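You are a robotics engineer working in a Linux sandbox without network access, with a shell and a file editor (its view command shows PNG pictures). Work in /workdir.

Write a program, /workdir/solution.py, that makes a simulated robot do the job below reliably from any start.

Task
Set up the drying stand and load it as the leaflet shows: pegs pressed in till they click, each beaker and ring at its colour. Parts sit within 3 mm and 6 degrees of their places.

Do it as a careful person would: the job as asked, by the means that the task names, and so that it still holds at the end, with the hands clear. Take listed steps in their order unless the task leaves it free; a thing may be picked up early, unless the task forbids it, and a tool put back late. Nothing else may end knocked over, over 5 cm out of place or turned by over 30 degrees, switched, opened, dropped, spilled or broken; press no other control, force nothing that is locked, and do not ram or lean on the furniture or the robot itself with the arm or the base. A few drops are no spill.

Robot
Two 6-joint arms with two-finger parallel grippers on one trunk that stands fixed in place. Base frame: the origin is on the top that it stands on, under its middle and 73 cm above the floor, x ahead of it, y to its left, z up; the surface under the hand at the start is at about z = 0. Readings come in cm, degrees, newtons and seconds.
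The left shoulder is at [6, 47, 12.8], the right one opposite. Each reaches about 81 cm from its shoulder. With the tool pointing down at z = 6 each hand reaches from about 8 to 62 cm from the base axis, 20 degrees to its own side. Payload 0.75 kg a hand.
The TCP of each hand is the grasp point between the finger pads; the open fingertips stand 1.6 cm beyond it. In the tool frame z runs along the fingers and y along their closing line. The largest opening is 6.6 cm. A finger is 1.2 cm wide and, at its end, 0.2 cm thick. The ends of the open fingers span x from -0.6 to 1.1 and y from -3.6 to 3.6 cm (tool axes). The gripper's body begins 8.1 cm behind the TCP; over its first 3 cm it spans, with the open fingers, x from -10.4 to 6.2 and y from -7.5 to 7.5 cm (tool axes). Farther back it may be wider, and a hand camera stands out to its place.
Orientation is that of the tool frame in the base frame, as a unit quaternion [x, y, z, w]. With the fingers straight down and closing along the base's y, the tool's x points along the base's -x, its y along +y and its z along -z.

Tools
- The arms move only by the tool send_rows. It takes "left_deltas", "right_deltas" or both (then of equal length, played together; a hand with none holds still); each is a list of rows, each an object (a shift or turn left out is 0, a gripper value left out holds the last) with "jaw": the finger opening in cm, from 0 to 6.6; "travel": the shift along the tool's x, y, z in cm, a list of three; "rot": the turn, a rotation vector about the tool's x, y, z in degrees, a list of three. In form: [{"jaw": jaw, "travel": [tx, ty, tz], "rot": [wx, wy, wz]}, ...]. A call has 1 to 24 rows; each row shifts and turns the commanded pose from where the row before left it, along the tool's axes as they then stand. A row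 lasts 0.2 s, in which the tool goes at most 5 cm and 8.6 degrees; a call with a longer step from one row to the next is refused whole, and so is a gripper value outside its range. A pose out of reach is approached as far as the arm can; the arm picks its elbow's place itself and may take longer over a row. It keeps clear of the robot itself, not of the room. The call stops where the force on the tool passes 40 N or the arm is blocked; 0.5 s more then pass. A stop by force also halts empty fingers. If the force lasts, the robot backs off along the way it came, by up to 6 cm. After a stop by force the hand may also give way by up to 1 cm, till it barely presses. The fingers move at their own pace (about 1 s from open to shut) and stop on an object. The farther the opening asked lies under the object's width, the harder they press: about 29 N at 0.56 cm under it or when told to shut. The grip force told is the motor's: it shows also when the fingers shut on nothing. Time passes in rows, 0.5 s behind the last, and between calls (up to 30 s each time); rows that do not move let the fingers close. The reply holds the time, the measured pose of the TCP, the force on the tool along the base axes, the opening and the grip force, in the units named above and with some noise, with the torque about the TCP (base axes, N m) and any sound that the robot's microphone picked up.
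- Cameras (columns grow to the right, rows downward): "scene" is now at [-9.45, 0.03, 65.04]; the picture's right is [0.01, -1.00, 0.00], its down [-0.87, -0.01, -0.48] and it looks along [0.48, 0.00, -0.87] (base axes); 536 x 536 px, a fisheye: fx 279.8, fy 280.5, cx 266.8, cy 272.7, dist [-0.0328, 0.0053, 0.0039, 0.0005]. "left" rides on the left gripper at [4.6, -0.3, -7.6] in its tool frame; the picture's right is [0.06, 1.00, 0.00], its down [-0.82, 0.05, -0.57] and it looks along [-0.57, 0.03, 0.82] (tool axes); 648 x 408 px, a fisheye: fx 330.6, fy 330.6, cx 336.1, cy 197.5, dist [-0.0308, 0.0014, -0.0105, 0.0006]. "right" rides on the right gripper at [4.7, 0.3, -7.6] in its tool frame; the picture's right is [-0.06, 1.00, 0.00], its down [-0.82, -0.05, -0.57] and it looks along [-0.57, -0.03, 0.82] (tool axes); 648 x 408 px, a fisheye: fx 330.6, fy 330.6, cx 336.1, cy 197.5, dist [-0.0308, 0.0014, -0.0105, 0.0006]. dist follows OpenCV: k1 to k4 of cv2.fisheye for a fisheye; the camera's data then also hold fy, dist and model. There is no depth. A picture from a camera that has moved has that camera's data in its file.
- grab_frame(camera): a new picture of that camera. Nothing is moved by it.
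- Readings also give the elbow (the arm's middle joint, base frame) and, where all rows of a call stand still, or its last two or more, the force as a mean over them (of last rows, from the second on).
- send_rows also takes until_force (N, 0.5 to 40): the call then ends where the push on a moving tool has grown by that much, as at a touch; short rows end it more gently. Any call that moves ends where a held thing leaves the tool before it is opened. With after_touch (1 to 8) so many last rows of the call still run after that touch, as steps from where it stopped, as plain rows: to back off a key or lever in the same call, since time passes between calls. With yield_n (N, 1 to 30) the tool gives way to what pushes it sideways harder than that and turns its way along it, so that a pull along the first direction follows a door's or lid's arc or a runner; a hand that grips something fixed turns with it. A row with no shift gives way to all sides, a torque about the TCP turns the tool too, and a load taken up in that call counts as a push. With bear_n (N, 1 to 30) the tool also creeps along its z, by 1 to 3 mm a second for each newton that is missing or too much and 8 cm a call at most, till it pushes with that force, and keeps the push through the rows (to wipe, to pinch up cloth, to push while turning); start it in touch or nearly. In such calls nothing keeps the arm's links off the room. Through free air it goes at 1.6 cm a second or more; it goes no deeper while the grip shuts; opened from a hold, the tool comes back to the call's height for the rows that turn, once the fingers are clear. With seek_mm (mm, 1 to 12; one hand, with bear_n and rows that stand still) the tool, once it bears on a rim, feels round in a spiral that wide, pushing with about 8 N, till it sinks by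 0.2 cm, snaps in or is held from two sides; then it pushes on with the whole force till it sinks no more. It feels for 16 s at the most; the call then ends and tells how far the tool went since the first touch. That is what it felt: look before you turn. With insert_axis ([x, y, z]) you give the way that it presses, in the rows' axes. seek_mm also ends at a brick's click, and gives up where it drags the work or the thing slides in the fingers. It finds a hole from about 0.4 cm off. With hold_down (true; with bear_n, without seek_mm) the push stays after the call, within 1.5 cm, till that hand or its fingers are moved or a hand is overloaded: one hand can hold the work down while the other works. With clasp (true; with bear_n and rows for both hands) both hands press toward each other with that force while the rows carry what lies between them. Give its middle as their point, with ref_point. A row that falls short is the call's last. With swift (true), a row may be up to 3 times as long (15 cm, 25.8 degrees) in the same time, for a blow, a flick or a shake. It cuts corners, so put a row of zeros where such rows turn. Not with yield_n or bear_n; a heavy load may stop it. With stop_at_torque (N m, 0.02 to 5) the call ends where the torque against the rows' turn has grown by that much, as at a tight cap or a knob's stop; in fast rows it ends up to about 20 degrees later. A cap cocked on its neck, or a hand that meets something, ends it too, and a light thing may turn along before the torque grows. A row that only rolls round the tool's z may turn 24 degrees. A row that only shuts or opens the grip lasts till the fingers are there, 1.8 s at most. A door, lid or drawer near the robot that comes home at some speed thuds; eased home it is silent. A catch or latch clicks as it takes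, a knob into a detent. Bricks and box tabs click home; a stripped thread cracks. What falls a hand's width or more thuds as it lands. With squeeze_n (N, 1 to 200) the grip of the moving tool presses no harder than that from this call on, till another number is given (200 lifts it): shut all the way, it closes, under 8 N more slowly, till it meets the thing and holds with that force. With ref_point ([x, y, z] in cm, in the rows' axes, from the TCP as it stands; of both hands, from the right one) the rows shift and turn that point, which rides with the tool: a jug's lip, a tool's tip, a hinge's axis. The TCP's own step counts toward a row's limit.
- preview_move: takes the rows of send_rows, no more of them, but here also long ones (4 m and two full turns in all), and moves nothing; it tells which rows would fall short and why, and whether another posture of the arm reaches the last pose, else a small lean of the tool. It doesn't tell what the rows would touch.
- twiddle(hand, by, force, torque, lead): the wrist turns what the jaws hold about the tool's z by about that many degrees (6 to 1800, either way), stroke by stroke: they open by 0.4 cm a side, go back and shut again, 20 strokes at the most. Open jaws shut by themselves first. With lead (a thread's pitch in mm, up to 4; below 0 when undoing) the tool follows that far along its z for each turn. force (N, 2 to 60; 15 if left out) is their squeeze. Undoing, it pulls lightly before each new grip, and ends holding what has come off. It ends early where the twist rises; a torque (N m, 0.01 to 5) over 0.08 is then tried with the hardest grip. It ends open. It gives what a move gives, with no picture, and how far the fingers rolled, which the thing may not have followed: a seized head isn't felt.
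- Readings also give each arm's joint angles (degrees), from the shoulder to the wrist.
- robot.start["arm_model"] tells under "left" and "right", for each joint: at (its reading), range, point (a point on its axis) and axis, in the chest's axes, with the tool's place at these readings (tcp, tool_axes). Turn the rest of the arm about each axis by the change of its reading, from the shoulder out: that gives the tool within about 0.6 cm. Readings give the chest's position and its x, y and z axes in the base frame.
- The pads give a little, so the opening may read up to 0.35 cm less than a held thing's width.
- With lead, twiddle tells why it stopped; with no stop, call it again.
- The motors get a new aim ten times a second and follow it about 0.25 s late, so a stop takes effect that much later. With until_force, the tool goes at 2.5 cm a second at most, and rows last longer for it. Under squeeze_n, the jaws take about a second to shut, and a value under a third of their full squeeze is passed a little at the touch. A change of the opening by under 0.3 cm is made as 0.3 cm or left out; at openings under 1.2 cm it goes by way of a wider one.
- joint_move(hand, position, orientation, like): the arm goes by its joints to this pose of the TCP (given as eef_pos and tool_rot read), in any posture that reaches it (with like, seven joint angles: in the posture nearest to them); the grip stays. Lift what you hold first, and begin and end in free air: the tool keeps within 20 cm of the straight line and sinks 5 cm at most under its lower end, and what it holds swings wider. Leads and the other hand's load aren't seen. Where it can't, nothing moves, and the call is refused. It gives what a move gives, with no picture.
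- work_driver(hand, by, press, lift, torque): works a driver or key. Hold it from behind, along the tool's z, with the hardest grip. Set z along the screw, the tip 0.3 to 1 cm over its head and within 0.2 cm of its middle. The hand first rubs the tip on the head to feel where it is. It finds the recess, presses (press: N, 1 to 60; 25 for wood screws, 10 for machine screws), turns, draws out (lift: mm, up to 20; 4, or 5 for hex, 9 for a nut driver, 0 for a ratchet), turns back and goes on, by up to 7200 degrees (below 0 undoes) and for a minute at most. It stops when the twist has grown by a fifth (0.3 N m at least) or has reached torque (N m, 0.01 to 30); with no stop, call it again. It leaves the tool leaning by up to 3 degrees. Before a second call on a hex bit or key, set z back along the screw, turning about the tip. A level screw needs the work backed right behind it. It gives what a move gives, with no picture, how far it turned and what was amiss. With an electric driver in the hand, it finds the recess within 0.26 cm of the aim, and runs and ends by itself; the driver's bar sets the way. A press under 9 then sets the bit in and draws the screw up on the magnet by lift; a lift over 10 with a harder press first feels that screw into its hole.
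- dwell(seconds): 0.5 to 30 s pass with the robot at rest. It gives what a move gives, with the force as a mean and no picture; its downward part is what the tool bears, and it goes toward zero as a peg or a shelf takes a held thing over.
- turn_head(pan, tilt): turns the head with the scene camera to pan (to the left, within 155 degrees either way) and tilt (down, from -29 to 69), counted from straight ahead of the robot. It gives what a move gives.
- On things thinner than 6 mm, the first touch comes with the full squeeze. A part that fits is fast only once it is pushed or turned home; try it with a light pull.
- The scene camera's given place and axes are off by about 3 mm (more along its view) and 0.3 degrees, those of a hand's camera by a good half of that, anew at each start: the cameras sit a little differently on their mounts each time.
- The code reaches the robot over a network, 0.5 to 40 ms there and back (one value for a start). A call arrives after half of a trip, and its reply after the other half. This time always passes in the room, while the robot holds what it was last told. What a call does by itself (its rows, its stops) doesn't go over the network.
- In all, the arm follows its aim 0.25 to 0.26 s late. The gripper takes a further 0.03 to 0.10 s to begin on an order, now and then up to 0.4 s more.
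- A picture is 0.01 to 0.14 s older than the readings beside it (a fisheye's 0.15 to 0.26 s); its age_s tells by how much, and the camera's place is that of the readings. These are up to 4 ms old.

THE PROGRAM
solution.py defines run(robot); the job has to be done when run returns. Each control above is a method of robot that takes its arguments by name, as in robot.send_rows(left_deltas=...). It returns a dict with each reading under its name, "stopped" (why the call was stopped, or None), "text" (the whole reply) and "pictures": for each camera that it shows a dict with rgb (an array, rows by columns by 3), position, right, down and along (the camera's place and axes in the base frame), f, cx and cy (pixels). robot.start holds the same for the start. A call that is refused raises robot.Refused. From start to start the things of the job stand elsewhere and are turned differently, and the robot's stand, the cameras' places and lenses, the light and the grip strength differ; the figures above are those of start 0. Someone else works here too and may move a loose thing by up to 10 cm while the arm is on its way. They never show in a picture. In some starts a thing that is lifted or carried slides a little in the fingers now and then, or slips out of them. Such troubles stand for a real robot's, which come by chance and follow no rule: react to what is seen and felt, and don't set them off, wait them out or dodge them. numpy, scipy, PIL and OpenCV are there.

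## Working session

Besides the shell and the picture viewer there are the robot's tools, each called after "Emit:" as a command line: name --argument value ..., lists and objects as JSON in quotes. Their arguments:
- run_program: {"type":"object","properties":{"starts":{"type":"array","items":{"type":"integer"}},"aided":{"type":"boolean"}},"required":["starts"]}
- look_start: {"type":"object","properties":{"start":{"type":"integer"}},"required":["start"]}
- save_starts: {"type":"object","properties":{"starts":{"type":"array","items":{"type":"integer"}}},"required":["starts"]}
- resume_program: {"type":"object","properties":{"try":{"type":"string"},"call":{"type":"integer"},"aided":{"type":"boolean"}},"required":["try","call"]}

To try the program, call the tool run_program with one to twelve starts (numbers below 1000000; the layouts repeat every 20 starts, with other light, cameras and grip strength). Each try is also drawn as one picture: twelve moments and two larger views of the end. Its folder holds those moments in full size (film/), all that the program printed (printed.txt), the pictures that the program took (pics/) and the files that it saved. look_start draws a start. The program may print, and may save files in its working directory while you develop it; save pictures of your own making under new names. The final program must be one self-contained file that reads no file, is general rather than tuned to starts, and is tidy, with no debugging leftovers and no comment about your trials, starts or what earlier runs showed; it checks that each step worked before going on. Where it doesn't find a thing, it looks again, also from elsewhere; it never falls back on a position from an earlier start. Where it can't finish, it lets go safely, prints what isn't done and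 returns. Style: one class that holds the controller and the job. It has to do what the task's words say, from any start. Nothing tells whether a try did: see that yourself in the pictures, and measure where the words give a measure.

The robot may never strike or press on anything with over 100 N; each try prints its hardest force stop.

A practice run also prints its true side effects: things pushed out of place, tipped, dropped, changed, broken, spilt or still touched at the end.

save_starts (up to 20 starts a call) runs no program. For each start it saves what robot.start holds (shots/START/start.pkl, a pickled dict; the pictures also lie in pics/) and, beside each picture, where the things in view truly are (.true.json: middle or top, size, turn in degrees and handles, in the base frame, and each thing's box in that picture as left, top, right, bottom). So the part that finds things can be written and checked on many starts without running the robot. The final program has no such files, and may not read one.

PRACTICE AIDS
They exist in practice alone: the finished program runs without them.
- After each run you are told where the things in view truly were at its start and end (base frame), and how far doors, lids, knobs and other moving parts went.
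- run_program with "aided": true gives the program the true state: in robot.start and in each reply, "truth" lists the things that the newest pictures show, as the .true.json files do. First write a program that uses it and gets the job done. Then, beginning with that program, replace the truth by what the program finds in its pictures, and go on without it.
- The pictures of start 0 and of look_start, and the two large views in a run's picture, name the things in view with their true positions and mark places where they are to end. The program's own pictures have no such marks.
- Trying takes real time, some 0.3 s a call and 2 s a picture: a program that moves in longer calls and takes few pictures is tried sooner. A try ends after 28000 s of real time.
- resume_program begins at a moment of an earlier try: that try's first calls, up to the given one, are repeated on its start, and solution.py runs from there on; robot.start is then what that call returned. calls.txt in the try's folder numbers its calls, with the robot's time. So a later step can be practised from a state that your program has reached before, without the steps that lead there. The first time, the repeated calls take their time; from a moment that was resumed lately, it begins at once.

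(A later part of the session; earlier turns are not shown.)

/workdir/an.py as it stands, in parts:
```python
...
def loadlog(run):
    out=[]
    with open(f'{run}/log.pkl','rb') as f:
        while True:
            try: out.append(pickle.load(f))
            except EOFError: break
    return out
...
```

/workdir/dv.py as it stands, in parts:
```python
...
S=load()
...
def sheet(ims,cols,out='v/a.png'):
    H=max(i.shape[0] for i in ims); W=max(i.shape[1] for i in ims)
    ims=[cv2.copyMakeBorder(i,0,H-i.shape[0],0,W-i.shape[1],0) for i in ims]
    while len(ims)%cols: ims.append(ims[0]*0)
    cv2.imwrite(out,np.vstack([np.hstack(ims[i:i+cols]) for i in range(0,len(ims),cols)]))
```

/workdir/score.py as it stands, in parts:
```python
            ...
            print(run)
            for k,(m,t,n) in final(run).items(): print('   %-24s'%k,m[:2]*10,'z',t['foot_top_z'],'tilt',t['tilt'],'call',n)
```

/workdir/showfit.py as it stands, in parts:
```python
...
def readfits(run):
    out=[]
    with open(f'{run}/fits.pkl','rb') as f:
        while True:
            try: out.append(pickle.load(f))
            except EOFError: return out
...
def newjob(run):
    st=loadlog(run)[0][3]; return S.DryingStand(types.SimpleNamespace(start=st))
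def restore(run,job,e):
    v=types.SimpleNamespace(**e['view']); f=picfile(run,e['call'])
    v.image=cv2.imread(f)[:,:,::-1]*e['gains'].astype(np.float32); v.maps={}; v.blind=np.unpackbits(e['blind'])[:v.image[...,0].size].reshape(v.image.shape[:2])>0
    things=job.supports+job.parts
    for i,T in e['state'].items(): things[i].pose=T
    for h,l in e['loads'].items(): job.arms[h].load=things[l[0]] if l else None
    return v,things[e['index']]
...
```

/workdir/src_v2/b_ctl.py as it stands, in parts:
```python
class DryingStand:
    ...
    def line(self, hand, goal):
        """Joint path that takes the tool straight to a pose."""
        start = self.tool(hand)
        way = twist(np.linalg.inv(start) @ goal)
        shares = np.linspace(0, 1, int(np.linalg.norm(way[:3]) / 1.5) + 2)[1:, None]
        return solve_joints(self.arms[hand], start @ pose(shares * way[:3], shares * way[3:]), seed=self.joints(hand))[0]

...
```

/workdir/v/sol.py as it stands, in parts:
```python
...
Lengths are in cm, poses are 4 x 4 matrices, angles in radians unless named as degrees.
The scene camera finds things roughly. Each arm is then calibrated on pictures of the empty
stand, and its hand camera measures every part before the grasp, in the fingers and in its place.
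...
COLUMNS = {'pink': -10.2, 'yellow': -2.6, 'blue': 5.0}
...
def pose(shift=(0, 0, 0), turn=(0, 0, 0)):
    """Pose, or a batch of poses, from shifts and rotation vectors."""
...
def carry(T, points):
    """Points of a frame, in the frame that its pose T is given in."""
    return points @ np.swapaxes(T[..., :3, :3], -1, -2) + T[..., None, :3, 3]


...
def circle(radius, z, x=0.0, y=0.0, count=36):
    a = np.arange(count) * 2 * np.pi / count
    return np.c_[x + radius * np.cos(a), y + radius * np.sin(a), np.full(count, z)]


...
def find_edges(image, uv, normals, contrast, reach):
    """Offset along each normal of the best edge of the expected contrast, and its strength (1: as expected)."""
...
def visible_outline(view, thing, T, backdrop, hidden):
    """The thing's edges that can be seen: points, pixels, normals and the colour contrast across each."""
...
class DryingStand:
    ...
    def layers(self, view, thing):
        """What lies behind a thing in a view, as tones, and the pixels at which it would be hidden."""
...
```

View /workdir/v/a.png

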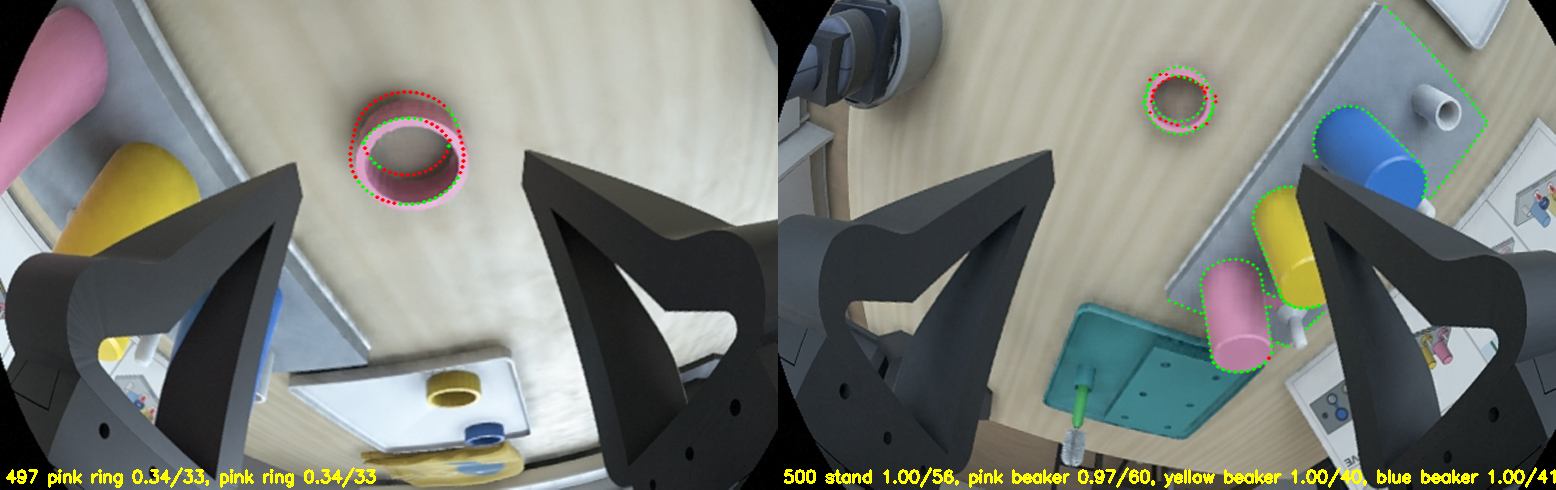

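```bash
cd /workdir; cat > t33.py <<'E'
from showfit import *
run=glob.glob('runs/'+sys.argv[1]+'*')[0]; job=newjob(run); F=readfits(run); ims=[]
for c in map(int,sys.argv[3:]):
    es=[e for e in F if e['call']==c]
    for e in es:
        v,thing=restore(run,job,e)
        if sys.argv[2] in thing.name: last=e
    v,thing=restore(run,job,last); T=last['fit']['pose']
    back,hid=job.layers(v,thing); p,uv,n,cn=S.visible_outline(v,thing,T,back,hid)
    o,s=S.find_edges(v.image.astype(np.float32),uv,n,cn,3)
    print(c,thing.name,last['fit']['share'],np.round(o,1)[::3],np.round(s,2)[::3])
    m=uv.mean(0); r=int(np.abs(uv-m).max()+14); x0,y0=(m-r).astype(int); x0=max(x0,0); y0=max(y0,0); k=520/(2*r)
    im=cv2.resize(np.clip(v.image[y0:y0+2*r,x0:x0+2*r,::-1],0,255).astype(np.uint8),None,fx=k,fy=k,interpolation=cv2.INTER_CUBIC)
    for u,nn,oo,ss in zip(uv,n,o,s):
        a=((u-[x0,y0]+.5)*k).astype(int); b=((u+oo*nn-[x0,y0]+.5)*k).astype(int)
        cv2.circle(im,tuple(map(int,a)),2,(0,255,0) if abs(oo)<1.5 and ss>.15 else (0,0,255),-1); cv2.line(im,tuple(map(int,a)),tuple(map(int,b)),(255,255,0),1)
    ims.append(im)
sheet(ims,3)
E
python3 t33.py 013_start30 "pink ring" 497 500 478
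```

```text
497 pink ring 0.3402061855670103 [-3.5 -0.9  0.3  0.3 -0.6 -1.8  2.3  0.  -2.3 -3.5 -3.5 -1.   2.5  2.3  1.6 -3.5 -3.  -0.9  1.8  3.5  0.5 -0.1  3.5 -3.5 -2.5  0.4  3.2 -0.   0.1 -0.6 -2.3  0.4 -1.3] [0.3  0.79 0.8  0.76 0.63 0.53 0.34 0.36 0.33 0.3  0.14 0.09 0.1  0.16 0.12 0.15 0.38 0.41 0.41 0.25 0.2  0.11 0.16 0.26 0.41 0.31 0.08 0.56 0.52 0.45 0.39 0.05 0.27]
500 pink ring 0.6363636363636364 [-2.5 -1.1  2.7  1.6  1.6 -0.1  0.4 -1.5 -1.3  1.5  2.4] [0.4  0.31 0.22 0.16 0.28 0.32 0.39 0.29 0.28 0.32 0.31]
478 pink ring 0.6363636363636364 [-2.5 -1.1  2.7  1.6  1.6 -0.1  0.4 -1.5 -1.3  1.5  2.4] [0.4  0.31 0.22 0.16 0.28 0.32 0.39 0.29 0.28 0.32 0.31]
```

View /workdir/v/a.png

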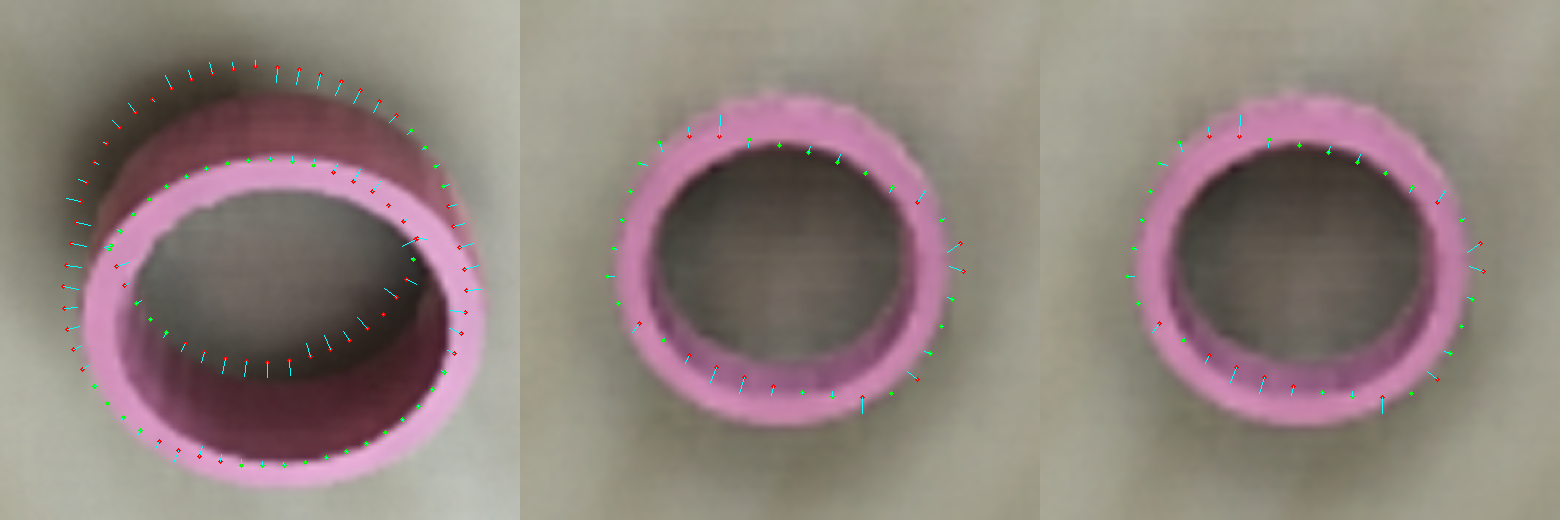

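```bash
cd /workdir; grep -v "creep\|^\[[0-9]* \(left\|right\|scene\)\]\|calib" runs/013_start22/dbg.txt | grep -n "PLACED\|Setback\|PICK\|REVIEW\|stopover\|heard\|force" | cut -c1-170 | head -80
```

```text
20:PICK long peg right 10 0.9
29:[82] None ['heard: snap']
34:   PLACED long peg True True [-0.76  0.22  2.16] lean 0.8
36:PICK long peg right 0 0.1
45:[136] None ['heard: snap']
50:   PLACED long peg True True [-0.63  0.32  2.12] lean 0.9
52:PICK long peg right 0 0.1
61:[187] None ['heard: snap']
66:   PLACED long peg True True [-0.28 -0.02  1.44] lean 0.4
72:PICK short peg right 20 1.8
81:[236] None ['heard: snap']
83:[250] stopped in row 2 (right hand): the force on the tool passed its limit at 40 N (the readings are from after the stop); the commanded pose is now the measured one 
84:Setback: stopped in row 2 (right hand): the force on the tool passed its limit at 40 N (the readings are from after the stop); the commanded pose is now the measured o
91:   PLACED short peg True True [-0.49  0.36  1.71] lean 0.7
93:PICK short peg right 0 0.5
104:[293] None ['heard: snap']
109:   PLACED short peg True True [-0.81  0.56  1.91] lean 4.3
111:PICK short peg right 0 0.3
120:[338] None ['heard: snap']
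125:   PLACED short peg True True [-0.44  0.39  1.84] lean 1.4
132:PICK pink beaker left 30 1.9
143:   PLACED pink beaker True False [-1.69 -2.07  0.07] lean 1.4
145:PICK yellow beaker left 10 0.5
157:   PLACED yellow beaker True False [ 0.72  0.01 -1.  ] lean 0.3
159:PICK blue beaker left 10 0.1
171:   PLACED blue beaker True False [ 1.14 -0.12 -0.72] lean 0.3
176:   stopover inf [3.75 3.75 3.75 3.75 3.75 3.75 3.75 3.77]
177:PICK pink ring left 10 0.1
183:PICK pink ring right 10 0.7
195:   PLACED pink ring True False [-0.7  -0.89  0.87] lean 1.2
197:   stopover 9.407065683543557 [4.9  4.91 4.91 4.91 4.91 5.03 4.91 4.93]
198:PICK yellow ring left 0 1.2
204:PICK yellow ring right 10 0.7
206:Setback: the fingers met something beside the yellow ring
208:PICK yellow ring right 10 0.8
220:   PLACED yellow ring False False [ 3.85  5.45 -5.77] lean 40.5
227:PICK yellow ring right 0 2.2
232:Setback: the yellow ring lay badly in the fingers
234:PICK yellow ring right 10 0.7
239:Setback: the yellow ring lay badly in the fingers
241:PICK yellow ring right 10 0.7
246:Setback: the yellow ring lay badly in the fingers
248:PICK yellow ring right 10 0.7
255:Setback: something is in the way of the right hand
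266:   PLACED yellow ring True False [-0.86  1.2  -0.82] lean 0.9
268:PICK blue ring left 0 1.1
280:   PLACED blue ring True False [ 0.39 -0.11  0.39] lean 0.9
284:PICK brush right 30 5.1
296:   PLACED brush True False [ 4.89  0.18 -0.99] lean 2.2
304:   REVIEW long peg [-0.63  0.32  2.12] lean 0.8
305:   REVIEW long peg [-0.28 -0.02  1.44] lean 0.3
306:   REVIEW long peg [-0.76  0.22  2.16] lean 0.8
307:   REVIEW short peg [-0.81  0.56  1.91] lean 4.2
308:   REVIEW short peg [-0.44  0.39  1.84] lean 1.2
309:   REVIEW short peg [-0.49  0.36  1.71] lean 0.5
310:   REVIEW pink beaker [-1.16 -1.15  0.26] lean 0.9
311:   REVIEW yellow beaker [ 0.8   0.59 -1.13] lean 0.7
312:   REVIEW blue beaker [ 0.8   1.11 -1.06] lean 0.5
313:   REVIEW pink ring [-0.42 -0.93  0.56] lean 1.0
314:   REVIEW yellow ring [-1.87 -1.28 -0.87] lean 0.6
315:   REVIEW blue ring [ 0.69 -0.49  0.02] lean 1.0
316:   REVIEW brush [ 4.89  0.18 -0.99] lean 2.1
318:PICK yellow ring right 10 2.0
330:   PLACED yellow ring True False [ 0.76  2.47 -0.89] lean 1.0
332:PICK yellow ring right 10 1.6
347:Setback: the stand was not where it had been
359:   PLACED yellow ring True False [ 0.05  1.52 -1.17] lean 2.1
367:   REVIEW long peg [-0.63  0.32  2.12] lean 0.8
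368:   REVIEW long peg [-0.28 -0.02  1.44] lean 0.3
369:   REVIEW long peg [-0.76  0.22  2.16] lean 0.7
370:   REVIEW short peg [-0.81  0.56  1.91] lean 4.2
371:   REVIEW short peg [-0.44  0.39  1.84] lean 1.3
372:   REVIEW short peg [-0.49  0.36  1.71] lean 0.7
373:   REVIEW pink beaker [-1.42 -1.57  0.21] lean 1.0
374:   REVIEW yellow beaker [ 0.28  0.21 -1.85] lean 1.0
375:   REVIEW blue beaker [ 0.05  0.17 -1.27] lean 0.9
376:   REVIEW pink ring [ 0.09 -0.86  0.44] lean 1.7
377:   REVIEW yellow ring [-2.99  2.39 -0.83] lean 1.8
378:   REVIEW blue ring [ 0.2  -0.57 -0.21] lean 1.4
379:   REVIEW brush [ 4.89  0.18 -0.99] lean 2.2
```

```bash
cd /workdir; cat > t34.py <<'E'
"""history of true offsets of placed parts against the true stand"""
from dv import *
run=glob.glob('runs/'+sys.argv[1]+'*')[0]; stand=None; last={}
for n,name,kw,d in loadlog(run):
    if not d.get('pictures'): continue
    tr=d.get('truth') or []
    for t in tr:
        if 'base' in t['name']:
            if stand is None or np.linalg.norm(np.subtract(t['centre'],stand['centre']))>.15 or abs(t['yaw']-stand['yaw'])>1: print(n,'STAND',t['centre'],t['yaw'])
            stand=t
    if stand is None: continue
    T=S.pose(stand['centre'][:2]+[0],np.radians(stand['yaw'])*S.UP)
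    for t in tr:
        loc=S.carry(np.linalg.inv(T),np.array(t['centre'],float))[0]; key=None
        if 'peg' in t['name'] and 'tray' not in t['name']:
            for c,x in S.COLUMNS.items():
                y=S.LONG_ROW if 'long' in t['name'] else S.SHORT_ROW
                if np.hypot(loc[0]-x,loc[1]-y)<1: key,m=c+' '+t['name'],loc-[x,y,0]
        elif 'beaker' in t['name'] and 'tray' not in t['name']:
            key,m=t['name'],loc-[S.COLUMNS[t['name'].split()[0]],S.SHORT_ROW if 'ring' in t['name'] else S.LONG_ROW,0]
        if key and np.hypot(*m[:2])<1.5 and t['foot_top_z'][0]<2.3 and any(a in key for a in sys.argv[2:]):
            v=np.r_[m[:2]*10,t['tilt']/2,t['foot_top_z'][1]*10]
            if key not in last or np.abs(v-last[key]).max()>.7: print(n,key,m[:2]*10,t['foot_top_z'],t['tilt']); last[key]=v
E
python3 t34.py 013_start22 "pink beaker" "yellow short" | head -50
```

```text
0 STAND [35.6, 0.2, 2.7] 85.0
299 yellow short drying peg [-1.83  0.43] [0.9, 6.7] 5
345 yellow short drying peg [-1.83  0.43] [0.9, 6.6] 3
377 pink beaker [-2.01 -1.95] [2.0, 9.8] 0
377 yellow short drying peg [-0.84  0.52] [0.9, 6.6] 3
482 pink beaker ring [ 0.01 -1.04] [2.0, 3.6] 0
538 yellow short drying peg [-1.83  0.43] [0.9, 6.6] 3
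553 yellow short drying peg [-1.92  1.43] [0.8, 6.7] 6
722 pink beaker ring [-0.98 -1.12] [2.0, 3.6] 0
722 yellow short drying peg [-1.83  0.43] [0.9, 6.7] 3
804 yellow short drying peg [-1.92  1.43] [0.9, 6.7] 5
```

```bash
cd /workdir; awk '/PICK short peg right 0 0.5/,/PLACED/' runs/013_start22/dbg.txt | cut -c1-170 | tail -42
```

```text
   creep 0.6 [ 0.15  0.39 -0.  ] [2.1, 1.3, 5.1] 2.4
   gripped 1.04 26.0
   (state 265 )
[267 right]
   hold short peg 0.96 54 [-0.26 -0.28 -0.28 -0.45  0.67  0.  ] 1.04
[269 right]
   hold short peg 0.93 52 [-0.06 -0.02 -0.26  0.72 -0.46  0.  ] 1.04
   sight stand 0.99 96 [ 0.19 -0.29  0.3   0.    0.07  0.04]
   creep 5.0 [-1.79  0.37  0.  ] [6.0, 8.0, 3.3] 0.0
   creep 3.6 [-1.7   0.26  0.  ] [6.8, 8.8, 3.9] 0.6
   creep 0.3 [-1.12  1.31  0.  ] [8.0, 9.0, 4.1] 0.6
[273 right]
   hold short peg 0.88 53 [-0.08 -0.36 -0.31  0.5   0.47  0.  ] 1.04
   sight stand 1.00 104 [-0.35  0.41 -0.7  -0.02  0.03 -0.09]
   creep 16.7 [-1.35  0.77  0.  ] [8.0, 9.0, 4.1] 0.0
   creep 16.7 [-0.22  0.41  0.  ] [2.0, 2.7, 1.6] 0.7
   creep 15.1 [-0.87 -0.81  0.  ] [5.7, 6.8, 3.6] 2.9
   creep 13.7 [-0.38 -0.78  0.  ] [5.7, 7.7, 3.6] 0.9
   creep 10.1 [ 0.15 -0.44  0.  ] [9.8, 11.5, 5.6] 1.6
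   creep 7.2 [0.36 0.01 0.  ] [12.0, 14.4, 8.2] 2.3
   creep 6.7 [ 0.28 -0.21  0.  ] [10.4, 12.2, 10.5] 2.3
   creep 6.1 [-0.34 -1.52  0.  ] [9.4, 11.2, 12.0] 4.6
   creep 6.1 [-0.41 -1.55  0.  ] [10.9, 12.3, 12.8] 0.6
   creep 6.1 [-0.41 -1.59  0.  ] [10.4, 12.8, 13.0] 1.3
   creep 6.0 [-0.42 -1.55  0.  ] [10.0, 13.2, 12.5] 1.9
   creep 6.0 [-0.43 -1.56  0.  ] [10.5, 13.2, 13.2] 2.6
   creep 6.2 [-0.36 -1.44  0.  ] [10.1, 12.1, 14.1] 3.2
   creep 6.2 [-0.36 -1.44  0.  ] [5.3, 7.6, 11.9] 3.9
   creep 6.0 [-0.33 -1.43  0.  ] [9.2, 11.5, 15.1] 4.5
   creep 6.0 [-0.38 -1.43  0.  ] [10.7, 14.5, 14.1] 5.1
   creep 6.0 [-0.37 -1.36  0.  ] [11.6, 15.3, 13.2] 5.8
   creep 5.7 [ 0.37 -0.36  0.  ] [6.2, 8.9, 13.0] 6.4
   creep 5.5 [ 0.36 -0.38  0.  ] [10.0, 13.1, 16.3] 8.6
   before read [-0.29  0.8   6.44] lean [-2.88  1.68] e [-0.18  1.07  1.98  0.06 -0.2   0.07] [10.0, 13.1, 16.3]
   press read [-0.43  0.49  5.95] lean [-3.11  1.85] e [-0.14  1.69  1.6   0.06  0.45  0.06] [9.9, 12.9, 19.7]
[293] None ['heard: snap']
   press read [-1.84  1.77  2.64] lean [-2.79  1.63] e [-0.16  1.99  1.33  0.04  0.66  0.06] [4.3, 4.8, 19.2]
   press read [-1.89  1.8   2.64] lean [-2.69  1.57] e [-0.15  2.24  1.75  0.04  0.49  0.06] [-5.5, -6.7, 16.0]
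[299 right]
   sight stand 1.00 136 [ 0.44 -0.45  0.98 -0.02  0.    0.01]
   sight short peg 1.00 74 [-0.81  0.56  1.91 -1.67 -3.91  0.  ]
   PLACED short peg True True [-0.81  0.56  1.91] lean 4.3
```

```bash
cd /workdir; awk '/PICK yellow ring left 0 1.2/,/PICK blue ring/' runs/013_start22/dbg.txt | grep -v creep | cut -c1-150 | head -90
```

```text
PICK yellow ring left 0 1.2
[485 left]
   sight yellow ring 0.89 95 [-0.19  1.11  0.3  -1.01 -0.91 -0.  ]
   gripped 4.44 7.5
[495 left]
   hold yellow ring 0.80 101 [1.01 0.87 0.88 1.02 0.03 0.  ] 4.44
[497 left]
   hold yellow ring 0.89 121 [ 0.34 -0.08 -0.12 -0.21 -0.03  0.  ] 4.44
   (state 505 )
PICK yellow ring right 10 0.7
[508 right]
   sight yellow ring 0.85 85 [-0.36  0.1  -1.36  1.05  0.37 -0.  ]
Setback: the fingers met something beside the yellow ring
   (state 516 )
PICK yellow ring right 10 0.8
[518 right]
   sight yellow ring 0.83 80 [ 0.23 -0.05  0.04  0.11  0.25 -0.  ]
   gripped 4.48 6.7
   (state 526 )
[528 right]
   hold yellow ring 0.93 121 [ 1.01 -0.17 -0.51 -0.72 -0.33  0.  ] 4.44
[530 right]
   hold yellow ring 0.83 97 [-0.05 -0.38  0.05  0.05 -0.21  0.  ] 4.44
   sight stand 0.86 44 [-0.05  0.09 -0.06 -0.04 -0.31 -0.38]
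[533 right]
   hold yellow ring 0.54 70 [ 0.29  8.39 -6.68 39.9  -0.68 -0.7 ] 4.44
   sight stand 0.91 51 [-0.78  0.05 -0.06  0.04 -0.13 -0.22]
   before read [ 3.85  5.45 -5.77] lean [-27.89 -23.63] e [-0.53 -0.4  -0.12 -0.22  0.46 -0.07] [12.7, 15.8, 3.0]
[538 right]
   sight stand 0.85 58 [ 0.64 -1.32  0.74  0.07  0.01  0.34]
   sight yellow ring 0.48 50 [-1.63  2.2   4.54 -0.91  0.07 -0.  ]
   PLACED yellow ring False False [ 3.85  5.45 -5.77] lean 40.5
[540 right]
   sight stand 0.96 108 [-0.16  1.63 -1.28  0.06  0.25  0.31]
   sight yellow beaker 0.99 80 [-1.42  0.29 -0.87 -0.32 -0.12 -0.  ]
   sight blue beaker 0.90 18 [-0.98  0.62 -0.13 -0.04  0.08  0.  ]
   sight pink ring 0.93 40 [ 0.49  0.34 -0.55  0.09 -0.22  0.  ]
   search yellow ring 0.83 45 (array([39.15, -2.91,  1.87]), np.float64(0.7537507613380661))
   (state 540 )
PICK yellow ring right 0 2.2
[542 right]
   sight yellow ring 0.69 64 [-1.34  0.36  0.34  0.3  -0.31 -0.  ]
   gripped 4.44 6.9
   (state 550 )
[553 right]
   hold yellow ring 0.89 110 [-0.7  -0.6   0.7   0.58  0.66 -0.  ] 4.44
Setback: the yellow ring lay badly in the fingers
   (state 558 )
PICK yellow ring right 10 0.7
[560 right]
   sight yellow ring 0.81 77 [-1.53 -1.27 -3.95 -0.56  0.49 -0.  ]
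   gripped 4.32 7.3
   (state 573 )
[575 right]
   hold yellow ring 0.96 121 [ 0.35 -0.09  0.13  0.34 -0.13  0.  ] 4.32
Setback: the yellow ring lay badly in the fingers
   (state 579 )
PICK yellow ring right 10 0.7
[581 right]
   sight yellow ring 0.87 84 [-0.55 -0.1  -1.81  0.31  0.34 -0.  ]
   gripped 4.32 6.8
   (state 591 )
[593 right]
   hold yellow ring 0.97 121 [ 1.32  0.06  0.66 -0.39  0.12  0.  ] 4.32
Setback: the yellow ring lay badly in the fingers
   (state 597 )
PICK yellow ring right 10 0.7
[599 right]
   sight yellow ring 0.91 88 [-0.58  0.7  -1.81  1.    0.06 -0.  ]
   gripped 4.44 6.8
   (state 610 )
[612 right]
   hold yellow ring 0.97 114 [-0.37  0.06  0.78 -0.28 -0.62 -0.  ] 4.44
[614 right]
   hold yellow ring 0.84 92 [-0.72 -1.17 -0.73  0.16  0.69  0.  ] 4.32
   sight stand 0.89 33 [ 0.35 -0.6   1.07  0.01 -0.17 -0.23]
Setback: something is in the way of the right hand
   (state 619 )
   (state 619 )
[621 right]
   hold yellow ring 0.83 96 [-0.35 -0.31  0.09 -0.07  0.01 -0.  ] 4.32
[623 right]
   hold yellow ring 0.83 96 [ 0.17 -0.19  0.24  0.06  0.01 -0.  ] 4.32
   sight stand 0.98 58 [-0.16 -0.06  0.32 -0.07 -0.21 -0.08]
[627 right]
   hold yellow ring 0.56 68 [-0.02  0.61 -0.48  0.23 -0.56 -0.  ] 4.32
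   sight stand 0.77 41 [-0.49  0.2  -1.   -0.01 -0.05 -0.31]
   before read [-0.29 -0.32 -0.09] lean [-0.56 -0.07] e [-0.14  0.4   0.65  0.14 -0.35  0.03] [8.8, 11.0, 9.7]
[637 right]
   sight stand 0.93 62 [ 0.49 -1.07  0.6   0.05  0.12  0.48]
```

```bash
cd /workdir; awk '/PICK short peg right 20 1.8/,/PLACED/' runs/013_start22/dbg.txt | cut -c1-150 | tail -42; echo; grep -B3 -A1 "^\[.*stopped in" runs/013_start26/dbg.txt | cut -c1-150 | head -50
```

```text
   creep 7.3 [-0.07 -0.66  0.  ] [7.9, 10.6, 11.0] 2.2
   creep 7.0 [-0.41 -1.34  0.  ] [5.9, 10.1, 12.9] 1.4
   creep 6.9 [-0.43 -1.34  0.  ] [7.8, 11.2, 12.1] 1.9
   creep 6.9 [-0.5  -1.29  0.  ] [7.6, 12.1, 12.0] 2.3
   creep 6.9 [-0.43 -1.36  0.  ] [7.8, 11.8, 13.1] 2.8
   creep 6.9 [-0.44 -1.31  0.  ] [8.1, 13.2, 11.9] 3.2
   creep 6.7 [-0.4  -1.25  0.  ] [9.5, 15.3, 11.7] 3.7
   creep 6.7 [-0.42 -1.27  0.  ] [9.4, 14.6, 11.6] 4.2
   creep 6.9 [-0.57 -1.24  0.  ] [10.6, 16.2, 11.5] 4.6
   creep 6.8 [-0.29 -0.95  0.  ] [11.0, 17.1, 12.8] 5.1
   creep 6.6 [-0.39 -0.89  0.  ] [10.5, 16.1, 13.1] 6.0
   creep 6.5 [-0.38 -0.83  0.  ] [9.7, 13.6, 14.8] 7.0
   creep 6.3 [-0.35 -0.91  0.  ] [8.4, 12.3, 16.1] 8.0
   creep 6.1 [-0.21 -0.93  0.  ] [7.2, 12.9, 16.8] 0.9
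   creep 6.1 [-0.2  -0.88  0.  ] [7.4, 10.5, 17.7] 1.9
   creep 5.8 [-0.19 -0.88  0.  ] [6.4, 9.7, 19.7] 2.9
   creep 4.9 [-0.33 -0.77  0.  ] [5.1, 8.3, 19.1] 4.0
[236] None ['heard: snap']
   creep 2.8 [-0.16 -0.89  0.  ] [6.4, 9.5, 18.6] 1.1
   creep 2.1 [-0.33 -0.84  0.  ] [9.5, 14.3, 19.4] 1.0
   creep 2.1 [-0.49 -0.85  0.  ] [6.9, 12.9, 21.7] 2.0
   creep 2.0 [-0.59 -0.89  0.  ] [8.0, 12.5, 22.8] 2.9
   creep 1.8 [-0.78 -1.24  0.  ] [6.3, 11.2, 24.7] 3.7
   creep 1.7 [-0.85 -1.3   0.  ] [7.9, 14.1, 24.6] 4.1
   creep 1.6 [-0.97 -1.44  0.  ] [7.8, 11.7, 24.8] 0.4
   creep 1.6 [-1.08 -1.46  0.  ] [10.1, 15.0, 24.4] 0.9
   creep 1.6 [-1.05 -1.5   0.  ] [10.8, 15.9, 23.8] 1.3
   creep 1.6 [-1.08 -1.57  0.  ] [11.5, 18.1, 24.4] 1.8
   creep 1.6 [-1.23 -1.69  0.  ] [13.8, 21.2, 24.0] 2.2
   creep 1.6 [-1.28 -1.86  0.  ] [14.7, 24.9, 23.1] 2.6
   creep 1.4 [-1.38 -1.89  0.  ] [17.0, 25.9, 22.7] 3.1
   before read [ 0.75 -0.3   2.3 ] lean [-5.69  3.53] e [-0.33  1.5   3.38  0.05  2.17 -0.55] [18.3, 28.3, 21.1]
[250] stopped in row 2 (right hand): the force on the tool passed its limit at 40 N (the readings are from after the stop); the commanded pose is now 
Setback: stopped in row 2 (right hand): the force on the tool passed its limit at 40 N (the readings are from after the stop); the commanded pose is n
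   (state 251 )
   (state 251 )
   before read [ 0.75 -0.36  2.29] lean [-5.83  3.47] e [ 0.01 -0.01  0.01  0.    0.01  0.  ] [5.5, 8.1, 4.3]
   press read [ 0.82 -0.29  2.3 ] lean [-5.8   3.55] e [-0.01  0.39  0.3   0.07  0.42  0.01] [6.2, 9.0, 4.8]
[256 right]
   sight stand 0.95 123 [ 0.71 -0.31  1.27  0.11  0.24  0.24]
   sight short peg 0.88 64 [-0.49  0.36  1.71 -0.9  -0.11 -0.  ]
   PLACED short peg True True [-0.49  0.36  1.71] lean 0.7

   press read [-1.31 -0.76 -0.09] lean [-6.03 -2.37] e [ 0.19  3.61  2.78 -0.06  1.    0.02] [0.9, 2.1, 29.4]
   press read [-1.32 -0.76 -0.19] lean [-6.02 -2.37] e [ 0.19  3.95  3.01 -0.06  1.11  0.02] [0.6, -0.1, 32.7]
   press read [-1.34 -0.71 -0.19] lean [-5.98 -2.47] e [ 0.23  4.31  3.25 -0.18  1.22  0.12] [1.6, 1.4, 33.5]
[261] stopped in row 3 (right hand): the force on the tool passed its limit at 40 N (the readings are from after the stop); the commanded pose is now 
Setback: stopped in row 3 (right hand): the force on the tool passed its limit at 40 N (the readings are from after the stop); the commanded pose is n
--
   press read [-1.21 -0.7  -0.19] lean [-6.08 -2.59] e [ 0.07  3.25  1.98 -0.23  1.16  0.11] [0.6, 1.7, 23.2]
   press read [-1.21 -0.7  -0.29] lean [-6.08 -2.59] e [ 0.07  3.59  2.21 -0.23  1.28  0.11] [8.5, 13.2, 31.2]
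   press read [-1.3  -0.64 -0.29] lean [-6.07 -2.59] e [ 0.07  3.95  2.44 -0.23  1.38  0.11] [5.1, 8.2, 29.3]
[274] stopped in row 3 (right hand): the force on the tool passed its limit at 40 N (the readings are from after the stop); the commanded pose is now 
Setback: stopped in row 3 (right hand): the force on the tool passed its limit at 40 N (the readings are from after the stop); the commanded pose is n
--
   press read [-1.14 -0.71 -0.29] lean [-5.94 -2.54] e [ 0.07  2.69  2.14 -0.2   0.63  0.11] [7.9, 12.0, 26.5]
   press read [-1.13 -0.7  -0.39] lean [-5.96 -2.54] e [ 0.07  3.05  2.33 -0.2   0.78  0.11] [10.6, 15.7, 31.1]
   press read [-1.08 -0.68 -0.39] lean [-6.06 -2.58] e [ 0.07  3.48  2.42 -0.2   1.07  0.11] [6.8, 12.0, 31.6]
[286] stopped in row 3 (right hand): the force on the tool passed its limit at 40 N (the readings are from after the stop); the commanded pose is now 
Setback: stopped in row 3 (right hand): the force on the tool passed its limit at 40 N (the readings are from after the stop); the commanded pose is n
--
   press read [-1.02 -0.6  -0.49] lean [-6.07 -2.59] e [ 0.06  3.87  2.59 -0.2   1.22  0.11] [9.7, 14.3, 32.9]
   press read [-1.02 -0.6  -0.49] lean [-6.07 -2.59] e [ 0.06  4.22  2.83 -0.21  1.33  0.11] [-0.6, 0.5, 31.0]
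   press read [-1.   -0.64 -0.49] lean [-6.1  -2.51] e [ 0.03  4.58  3.06 -0.12  1.44  0.11] [2.9, 4.4, 33.0]
[301] stopped in row 3 (right hand): the force on the tool passed its limit at 40 N (the readings are from after the stop); the commanded pose is now 
Setback: stopped in row 3 (right hand): the force on the tool passed its limit at 40 N (the readings are from after the stop); the commanded pose is n
--
   press read [-0.86 -0.58 -0.49] lean [-6.25 -2.46] e [ 0.02  2.9   1.74 -0.11  1.09  0.01] [2.5, 3.2, 22.7]
   press read [-0.86 -0.58 -0.49] lean [-6.25 -2.46] e [ 0.02  3.25  1.98 -0.11  1.2   0.01] [2.5, 4.2, 24.5]
   press read [-0.86 -0.58 -0.49] lean [-6.25 -2.46] e [ 0.02  3.61  2.21 -0.11  1.31  0.01] [8.0, 11.4, 28.8]
[313] stopped in row 3 (right hand): the force on the tool passed its limit at 40 N (the readings are from after the stop); the commanded pose is now 
Setback: stopped in row 3 (right hand): the force on the tool passed its limit at 40 N (the readings are from after the stop); the commanded pose is n
--
   press read [-0.78 -0.54 -0.59] lean [-6.28 -2.39] e [ 0.02  2.82  1.89 -0.1   0.91  0.01] [4.5, 6.6, 20.0]
   press read [-0.8  -0.5  -0.59] lean [-6.25 -2.47] e [ 0.05  3.18  2.12 -0.19  1.02  0.11] [4.5, 5.3, 25.0]
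   press read [-0.77 -0.49 -0.59] lean [-6.31 -2.49] e [ 0.05  3.57  2.28 -0.19  1.23  0.11] [8.0, 13.2, 28.9]
[325] stopped in row 3 (right hand): the force on the tool passed its limit at 40 N (the readings are from after the stop); the commanded pose is now 
Setback: stopped in row 3 (right hand): the force on the tool passed its limit at 40 N (the readings are from after the stop); the commanded pose is n
```

```bash
cd /workdir; grep -h "before read" runs/011*/dbg.txt runs/013*/dbg.txt | cut -c1-140; 
```

```text
   before read [ 0.22 -0.24  1.23] lean [-4.06  2.45] e [ 0.46  1.78  1.94 -0.12  1.34  0.19] [12.9, 23.1, 19.7]
   before read [ 0.91 -0.48  1.35] lean [-3.53  2.07] e [0.5  1.54 2.87 0.2  0.33 0.39] [10.6, 16.1, 23.9]
   before read [-0.01 -0.12  1.26] lean [-2.2  1.4] e [-0.02  1.66  2.09  0.21 -0.42 -0.21] [5.3, 6.6, 22.5]
   before read [ 0.75 -0.3   2.3 ] lean [-5.69  3.53] e [-0.33  1.5   3.38  0.05  2.17 -0.55] [18.3, 28.3, 21.1]
   before read [ 0.75 -0.36  2.29] lean [-5.83  3.47] e [ 0.01 -0.01  0.01  0.    0.01  0.  ] [5.5, 8.1, 4.3]
   before read [-0.29  0.8   6.44] lean [-2.88  1.68] e [-0.18  1.07  1.98  0.06 -0.2   0.07] [10.0, 13.1, 16.3]
   before read [-0.13  0.29  1.52] lean [-3.17  1.97] e [-0.38  1.98  0.55  0.02  0.48  0.09] [4.6, 5.3, 23.8]
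   before read [-1.68 -1.83  1.51] lean [1.15 0.5 ] e [ 0.15  0.52  0.87 -0.04 -0.09  0.07] [3.2, -7.5, 8.9]
   before read [0.51 0.58 0.27] lean [0.91 0.51] e [ 0.15  0.6   0.72 -0.14 -0.46  0.07] [1.5, -5.3, 3.3]
   before read [1.13 0.66 1.41] lean [-0.34 -0.81] e [-0.22  0.11 -0.12  0.07 -0.08 -0.01] [-1.8, 2.3, 3.0]
   before read [-0.52 -0.55  0.89] lean [0.88 0.73] e [ 0.41  0.04  0.32 -0.02 -0.49  0.28] [-3.4, -3.9, 3.0]
   before read [ 3.85  5.45 -5.77] lean [-27.89 -23.63] e [-0.53 -0.4  -0.12 -0.22  0.46 -0.07] [12.7, 15.8, 3.0]
   before read [-0.29 -0.32 -0.09] lean [-0.56 -0.07] e [-0.14  0.4   0.65  0.14 -0.35  0.03] [8.8, 11.0, 9.7]
   before read [ 0.21 -0.34 -0.06] lean [-0.46  0.36] e [ 0.24 -0.7   0.81  0.19 -0.39 -0.17] [4.8, -5.4, 3.4]
   before read [1.37 0.27 0.89] lean [-1.98  0.97] e [-1.02  1.92  0.22 -0.02 -0.44  0.27] [-0.5, 2.8, 8.3]
   before read [-0.21  0.3  -1.19] lean [1.55 0.42] e [-0.24  0.08  0.71  0.14 -0.51 -0.02] [4.4, 3.7, 3.8]
   before read [-0.18 -1.74  1.31] lean [-0.86 -0.66] e [ 0.14 -0.65  0.58  0.07 -0.26 -0.06] [9.6, 11.6, 0.5]
   before read [0.15 0.13 1.06] lean [-1.3   0.37] e [-0.13  0.7   0.2  -0.09  0.02  0.36] [1.4, 1.1, 4.2]
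   before read [0.32 0.12 1.41] lean [-3.25 -1.97] e [ 0.25  1.81  1.1   0.17  0.61 -0.22] [4.9, 10.5, 22.1]
   before read [-0.22  0.31  0.79] lean [-2.25 -1.44] e [ 0.15  2.11  1.48  0.18 -0.16 -0.11] [0.7, -0.8, 21.9]
   before read [0.29 0.17 1.57] lean [-3.4  -1.72] e [0.41 1.83 1.24 0.25 0.61 0.16] [6.4, 11.0, 20.3]
   before read [-0.01  0.37  6.49] lean [-4.1 -1.5] e [-0.19  1.69  1.56  0.22  0.06  0.08] [6.9, 11.7, 14.8]
   before read [-0.68 -0.43  2.91] lean [-6.32 -2.69] e [ 0.26  0.43  0.33 -0.25 -0.02  0.21] [-3.1, -5.5, 2.4]
   before read [-1.19 -0.85 -0.09] lean [-6.1  -2.31] e [-0.03  0.    0.    0.09  0.    0.  ] [0.8, 0.6, 0.6]
   before read [-1.17 -0.79 -0.19] lean [-6.15 -2.42] e [-0.01  0.   -0.    0.03  0.   -0.1 ] [0.8, -0.3, 0.0]
   before read [-1.03 -0.78 -0.29] lean [-6.13 -2.41] e [-0.01  0.   -0.    0.03  0.   -0.  ] [0.1, 0.5, 1.2]
   before read [-0.87 -0.79 -0.39] lean [-6.18 -2.34] e [0. 0. 0. 0. 0. 0.] [0.5, 0.7, 0.4]
   before read [-0.74 -0.72 -0.49] lean [-6.32 -2.32] e [0. 0. 0. 0. 0. 0.] [0.9, 1.0, 1.5]
   before read [-0.65 -0.62 -0.49] lean [-6.38 -2.35] e [0. 0. 0. 0. 0. 0.] [-0.1, -0.1, 0.7]
   before read [0.97 0.27 4.81] lean [-2.65 -1.15] e [0.64 1.27 1.18 0.2  0.46 0.43] [5.1, 9.1, 19.3]
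   before read [1.61 0.52 0.99] lean [-1.67 -0.51] e [ 0.36  1.32  0.67  0.22  0.1  -0.12] [3.5, 5.7, 16.7]
   before read [-0.52 -1.61  0.57] lean [ 0.01 -0.04] e [-0.13  0.11  0.89  0.23 -0.56  0.16] [0.6, -3.4, 2.9]
   before read [-0.18  0.12  1.6 ] lean [-0.06 -0.43] e [ 0.05  0.58  0.08 -0.18 -0.01  0.05] [0.7, 1.1, 3.8]
   before read [ 1.09 -2.03  0.25] lean [0.05 0.33] e [ 0.43  0.21  0.14 -0.22  0.03  0.8 ] [1.5, -4.3, 4.7]
   before read [ 0.52 -0.25  0.51] lean [-0.08 -0.55] e [ 0.03  0.51 -0.12  0.07  0.12  0.08] [0.8, -0.1, 4.0]
   before read [-0.34 -0.19  0.76] lean [0.72 0.07] e [-0.23  0.15  0.08  0.05  0.01  0.22] [-0.1, 1.3, 3.8]
   before read [ 0.14 -1.35  0.54] lean [ 0.17 -0.05] e [-0.37  0.36  0.6   0.03 -0.21 -0.32] [-0.7, 1.4, 4.2]
   before read [0.16 0.89 1.5 ] lean [0.73 0.55] e [ 0.39 -0.4   0.19 -0.11 -0.28  0.45] [12.8, -20.6, -1.2]
   before read [0.15 0.47 0.69] lean [-1.22 -0.55] e [-0.19  0.36 -0.07 -0.    0.13 -0.33] [1.5, 1.7, 4.9]
   before read [0.02 0.18 1.63] lean [-6.65  2.82] e [-0.78  2.75  3.12 -0.16  1.26 -0.6 ] [11.4, 24.4, 19.3]
   before read [ 1.16 -0.71  1.57] lean [-2.56  2.04] e [ 0.08  1.59  2.48  0.17 -0.35 -0.06] [5.9, 9.4, 19.9]
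   before read [ 0.57 -0.03  1.23] lean [-1.58  0.95] e [ 0.04  1.95  1.68  0.21 -0.31 -0.23] [5.4, 6.5, 23.3]
   before read [0.44 0.67 2.58] lean [-5.99  3.7 ] e [-0.97  2.81  2.33  0.26  0.61 -1.25] [7.2, 12.0, 20.3]
   before read [-1.58  0.21  1.22] lean [-5.62  3.64] e [ 0.33  2.71  2.98  0.17  1.08 -0.2 ] [16.3, 17.6, 18.5]
   before read [-0.08  0.45  1.19] lean [-2.57  2.  ] e [ 0.06  1.87  1.61  0.04 -0.29  0.06] [5.1, 5.0, 18.9]
   before read [-0.47 -0.07  0.87] lean [ 0.9  -0.07] e [ 0.2   0.64  0.14 -0.15 -0.03  0.28] [1.2, -1.1, 4.5]
   before read [-0.24  0.16  0.45] lean [ 0.02 -0.1 ] e [ 0.09 -0.65  0.67  0.09 -0.36 -0.09] [10.8, -18.0, 0.6]
   before read [-0.29 -0.12  1.14] lean [-0.62 -0.37] e [ 0.1  -0.11  0.62 -0.1  -0.37  0.09] [3.3, -5.3, 1.8]
   before read [0.05 0.9  1.44] lean [-0.91 -4.78] e [ 0.01  2.92  1.25  0.25  0.45 -0.05] [4.1, 13.4, 25.1]
   before read [-0.46  0.01  1.29] lean [-0.75 -2.52] e [-0.36  1.72  1.52  0.15 -0.14 -0.38] [4.3, 11.4, 19.7]
   before read [0.2  0.69 7.04] lean [-0.9  -2.38] e [-0.18  1.86  1.38 -0.05 -0.56  0.09] [7.3, 10.9, 16.9]
   before read [-0.39  0.96  1.51] lean [-0.6 -2.9] e [-0.47  2.11  1.73  0.13 -0.24 -0.22] [1.0, 5.4, 23.9]
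   before read [0.05 0.79 1.52] lean [-1.28 -2.43] e [ 0.1   1.6   1.47 -0.18  0.01  0.35] [4.9, 10.5, 22.4]
   before read [-0.21  0.63  0.69] lean [-2.08 -4.37] e [-0.43  1.88  3.12 -0.09 -0.34 -0.14] [8.7, 13.0, 24.7]
   before read [-0.7   1.8   1.07] lean [ 0.3  -0.61] e [-0.11  0.36 -0.49  0.06 -0.13 -0.14] [-2.9, 6.3, 1.3]
   before read [-0.27 -0.38  1.31] lean [-0.11 -0.16] e [ 0.01  0.61  0.22 -0.1  -0.24 -0.16] [0.9, -2.6, 4.5]
   before read [-0.61 -0.43  0.72] lean [ 0.55 -0.03] e [-0.37  0.33  0.22 -0.03 -0.16 -0.15] [1.8, -2.3, 4.4]
   before read [-1.37  1.21 -0.55] lean [-0.1 -0. ] e [ 0.04 -0.45 -0.46 -0.11  0.31  0.06] [12.0, -19.2, -0.4]
   before read [0.74 0.43 0.72] lean [0.04 0.16] e [ 0.16  0.29  0.57  0.29 -0.52  0.01] [1.5, 1.9, 4.5]
   before read [-0.37 -0.39  1.44] lean [-0.38  0.11] e [ 0.08  0.63  0.23  0.18 -0.16 -0.31] [0.9, -0.6, 5.0]
   before read [-0.91 -0.52  1.2 ] lean [-0.58 -0.85] e [ 0.05  0.8  -0.16 -0.15  0.09  0.09] [0.9, 1.5, 4.7]
   before read [-0.42  0.56  0.79] lean [-0.63 -0.74] e [-0.54  0.44  0.34  0.01  0.3  -0.29] [4.0, 5.6, 6.0]
   before read [-0.56 -0.1   0.37] lean [ 0.18 -0.37] e [-0.09  0.65 -0.14 -0.06  0.06 -0.06] [0.9, 2.2, 4.4]grep: runs/011*/dbg.txt: No such file or directory
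```

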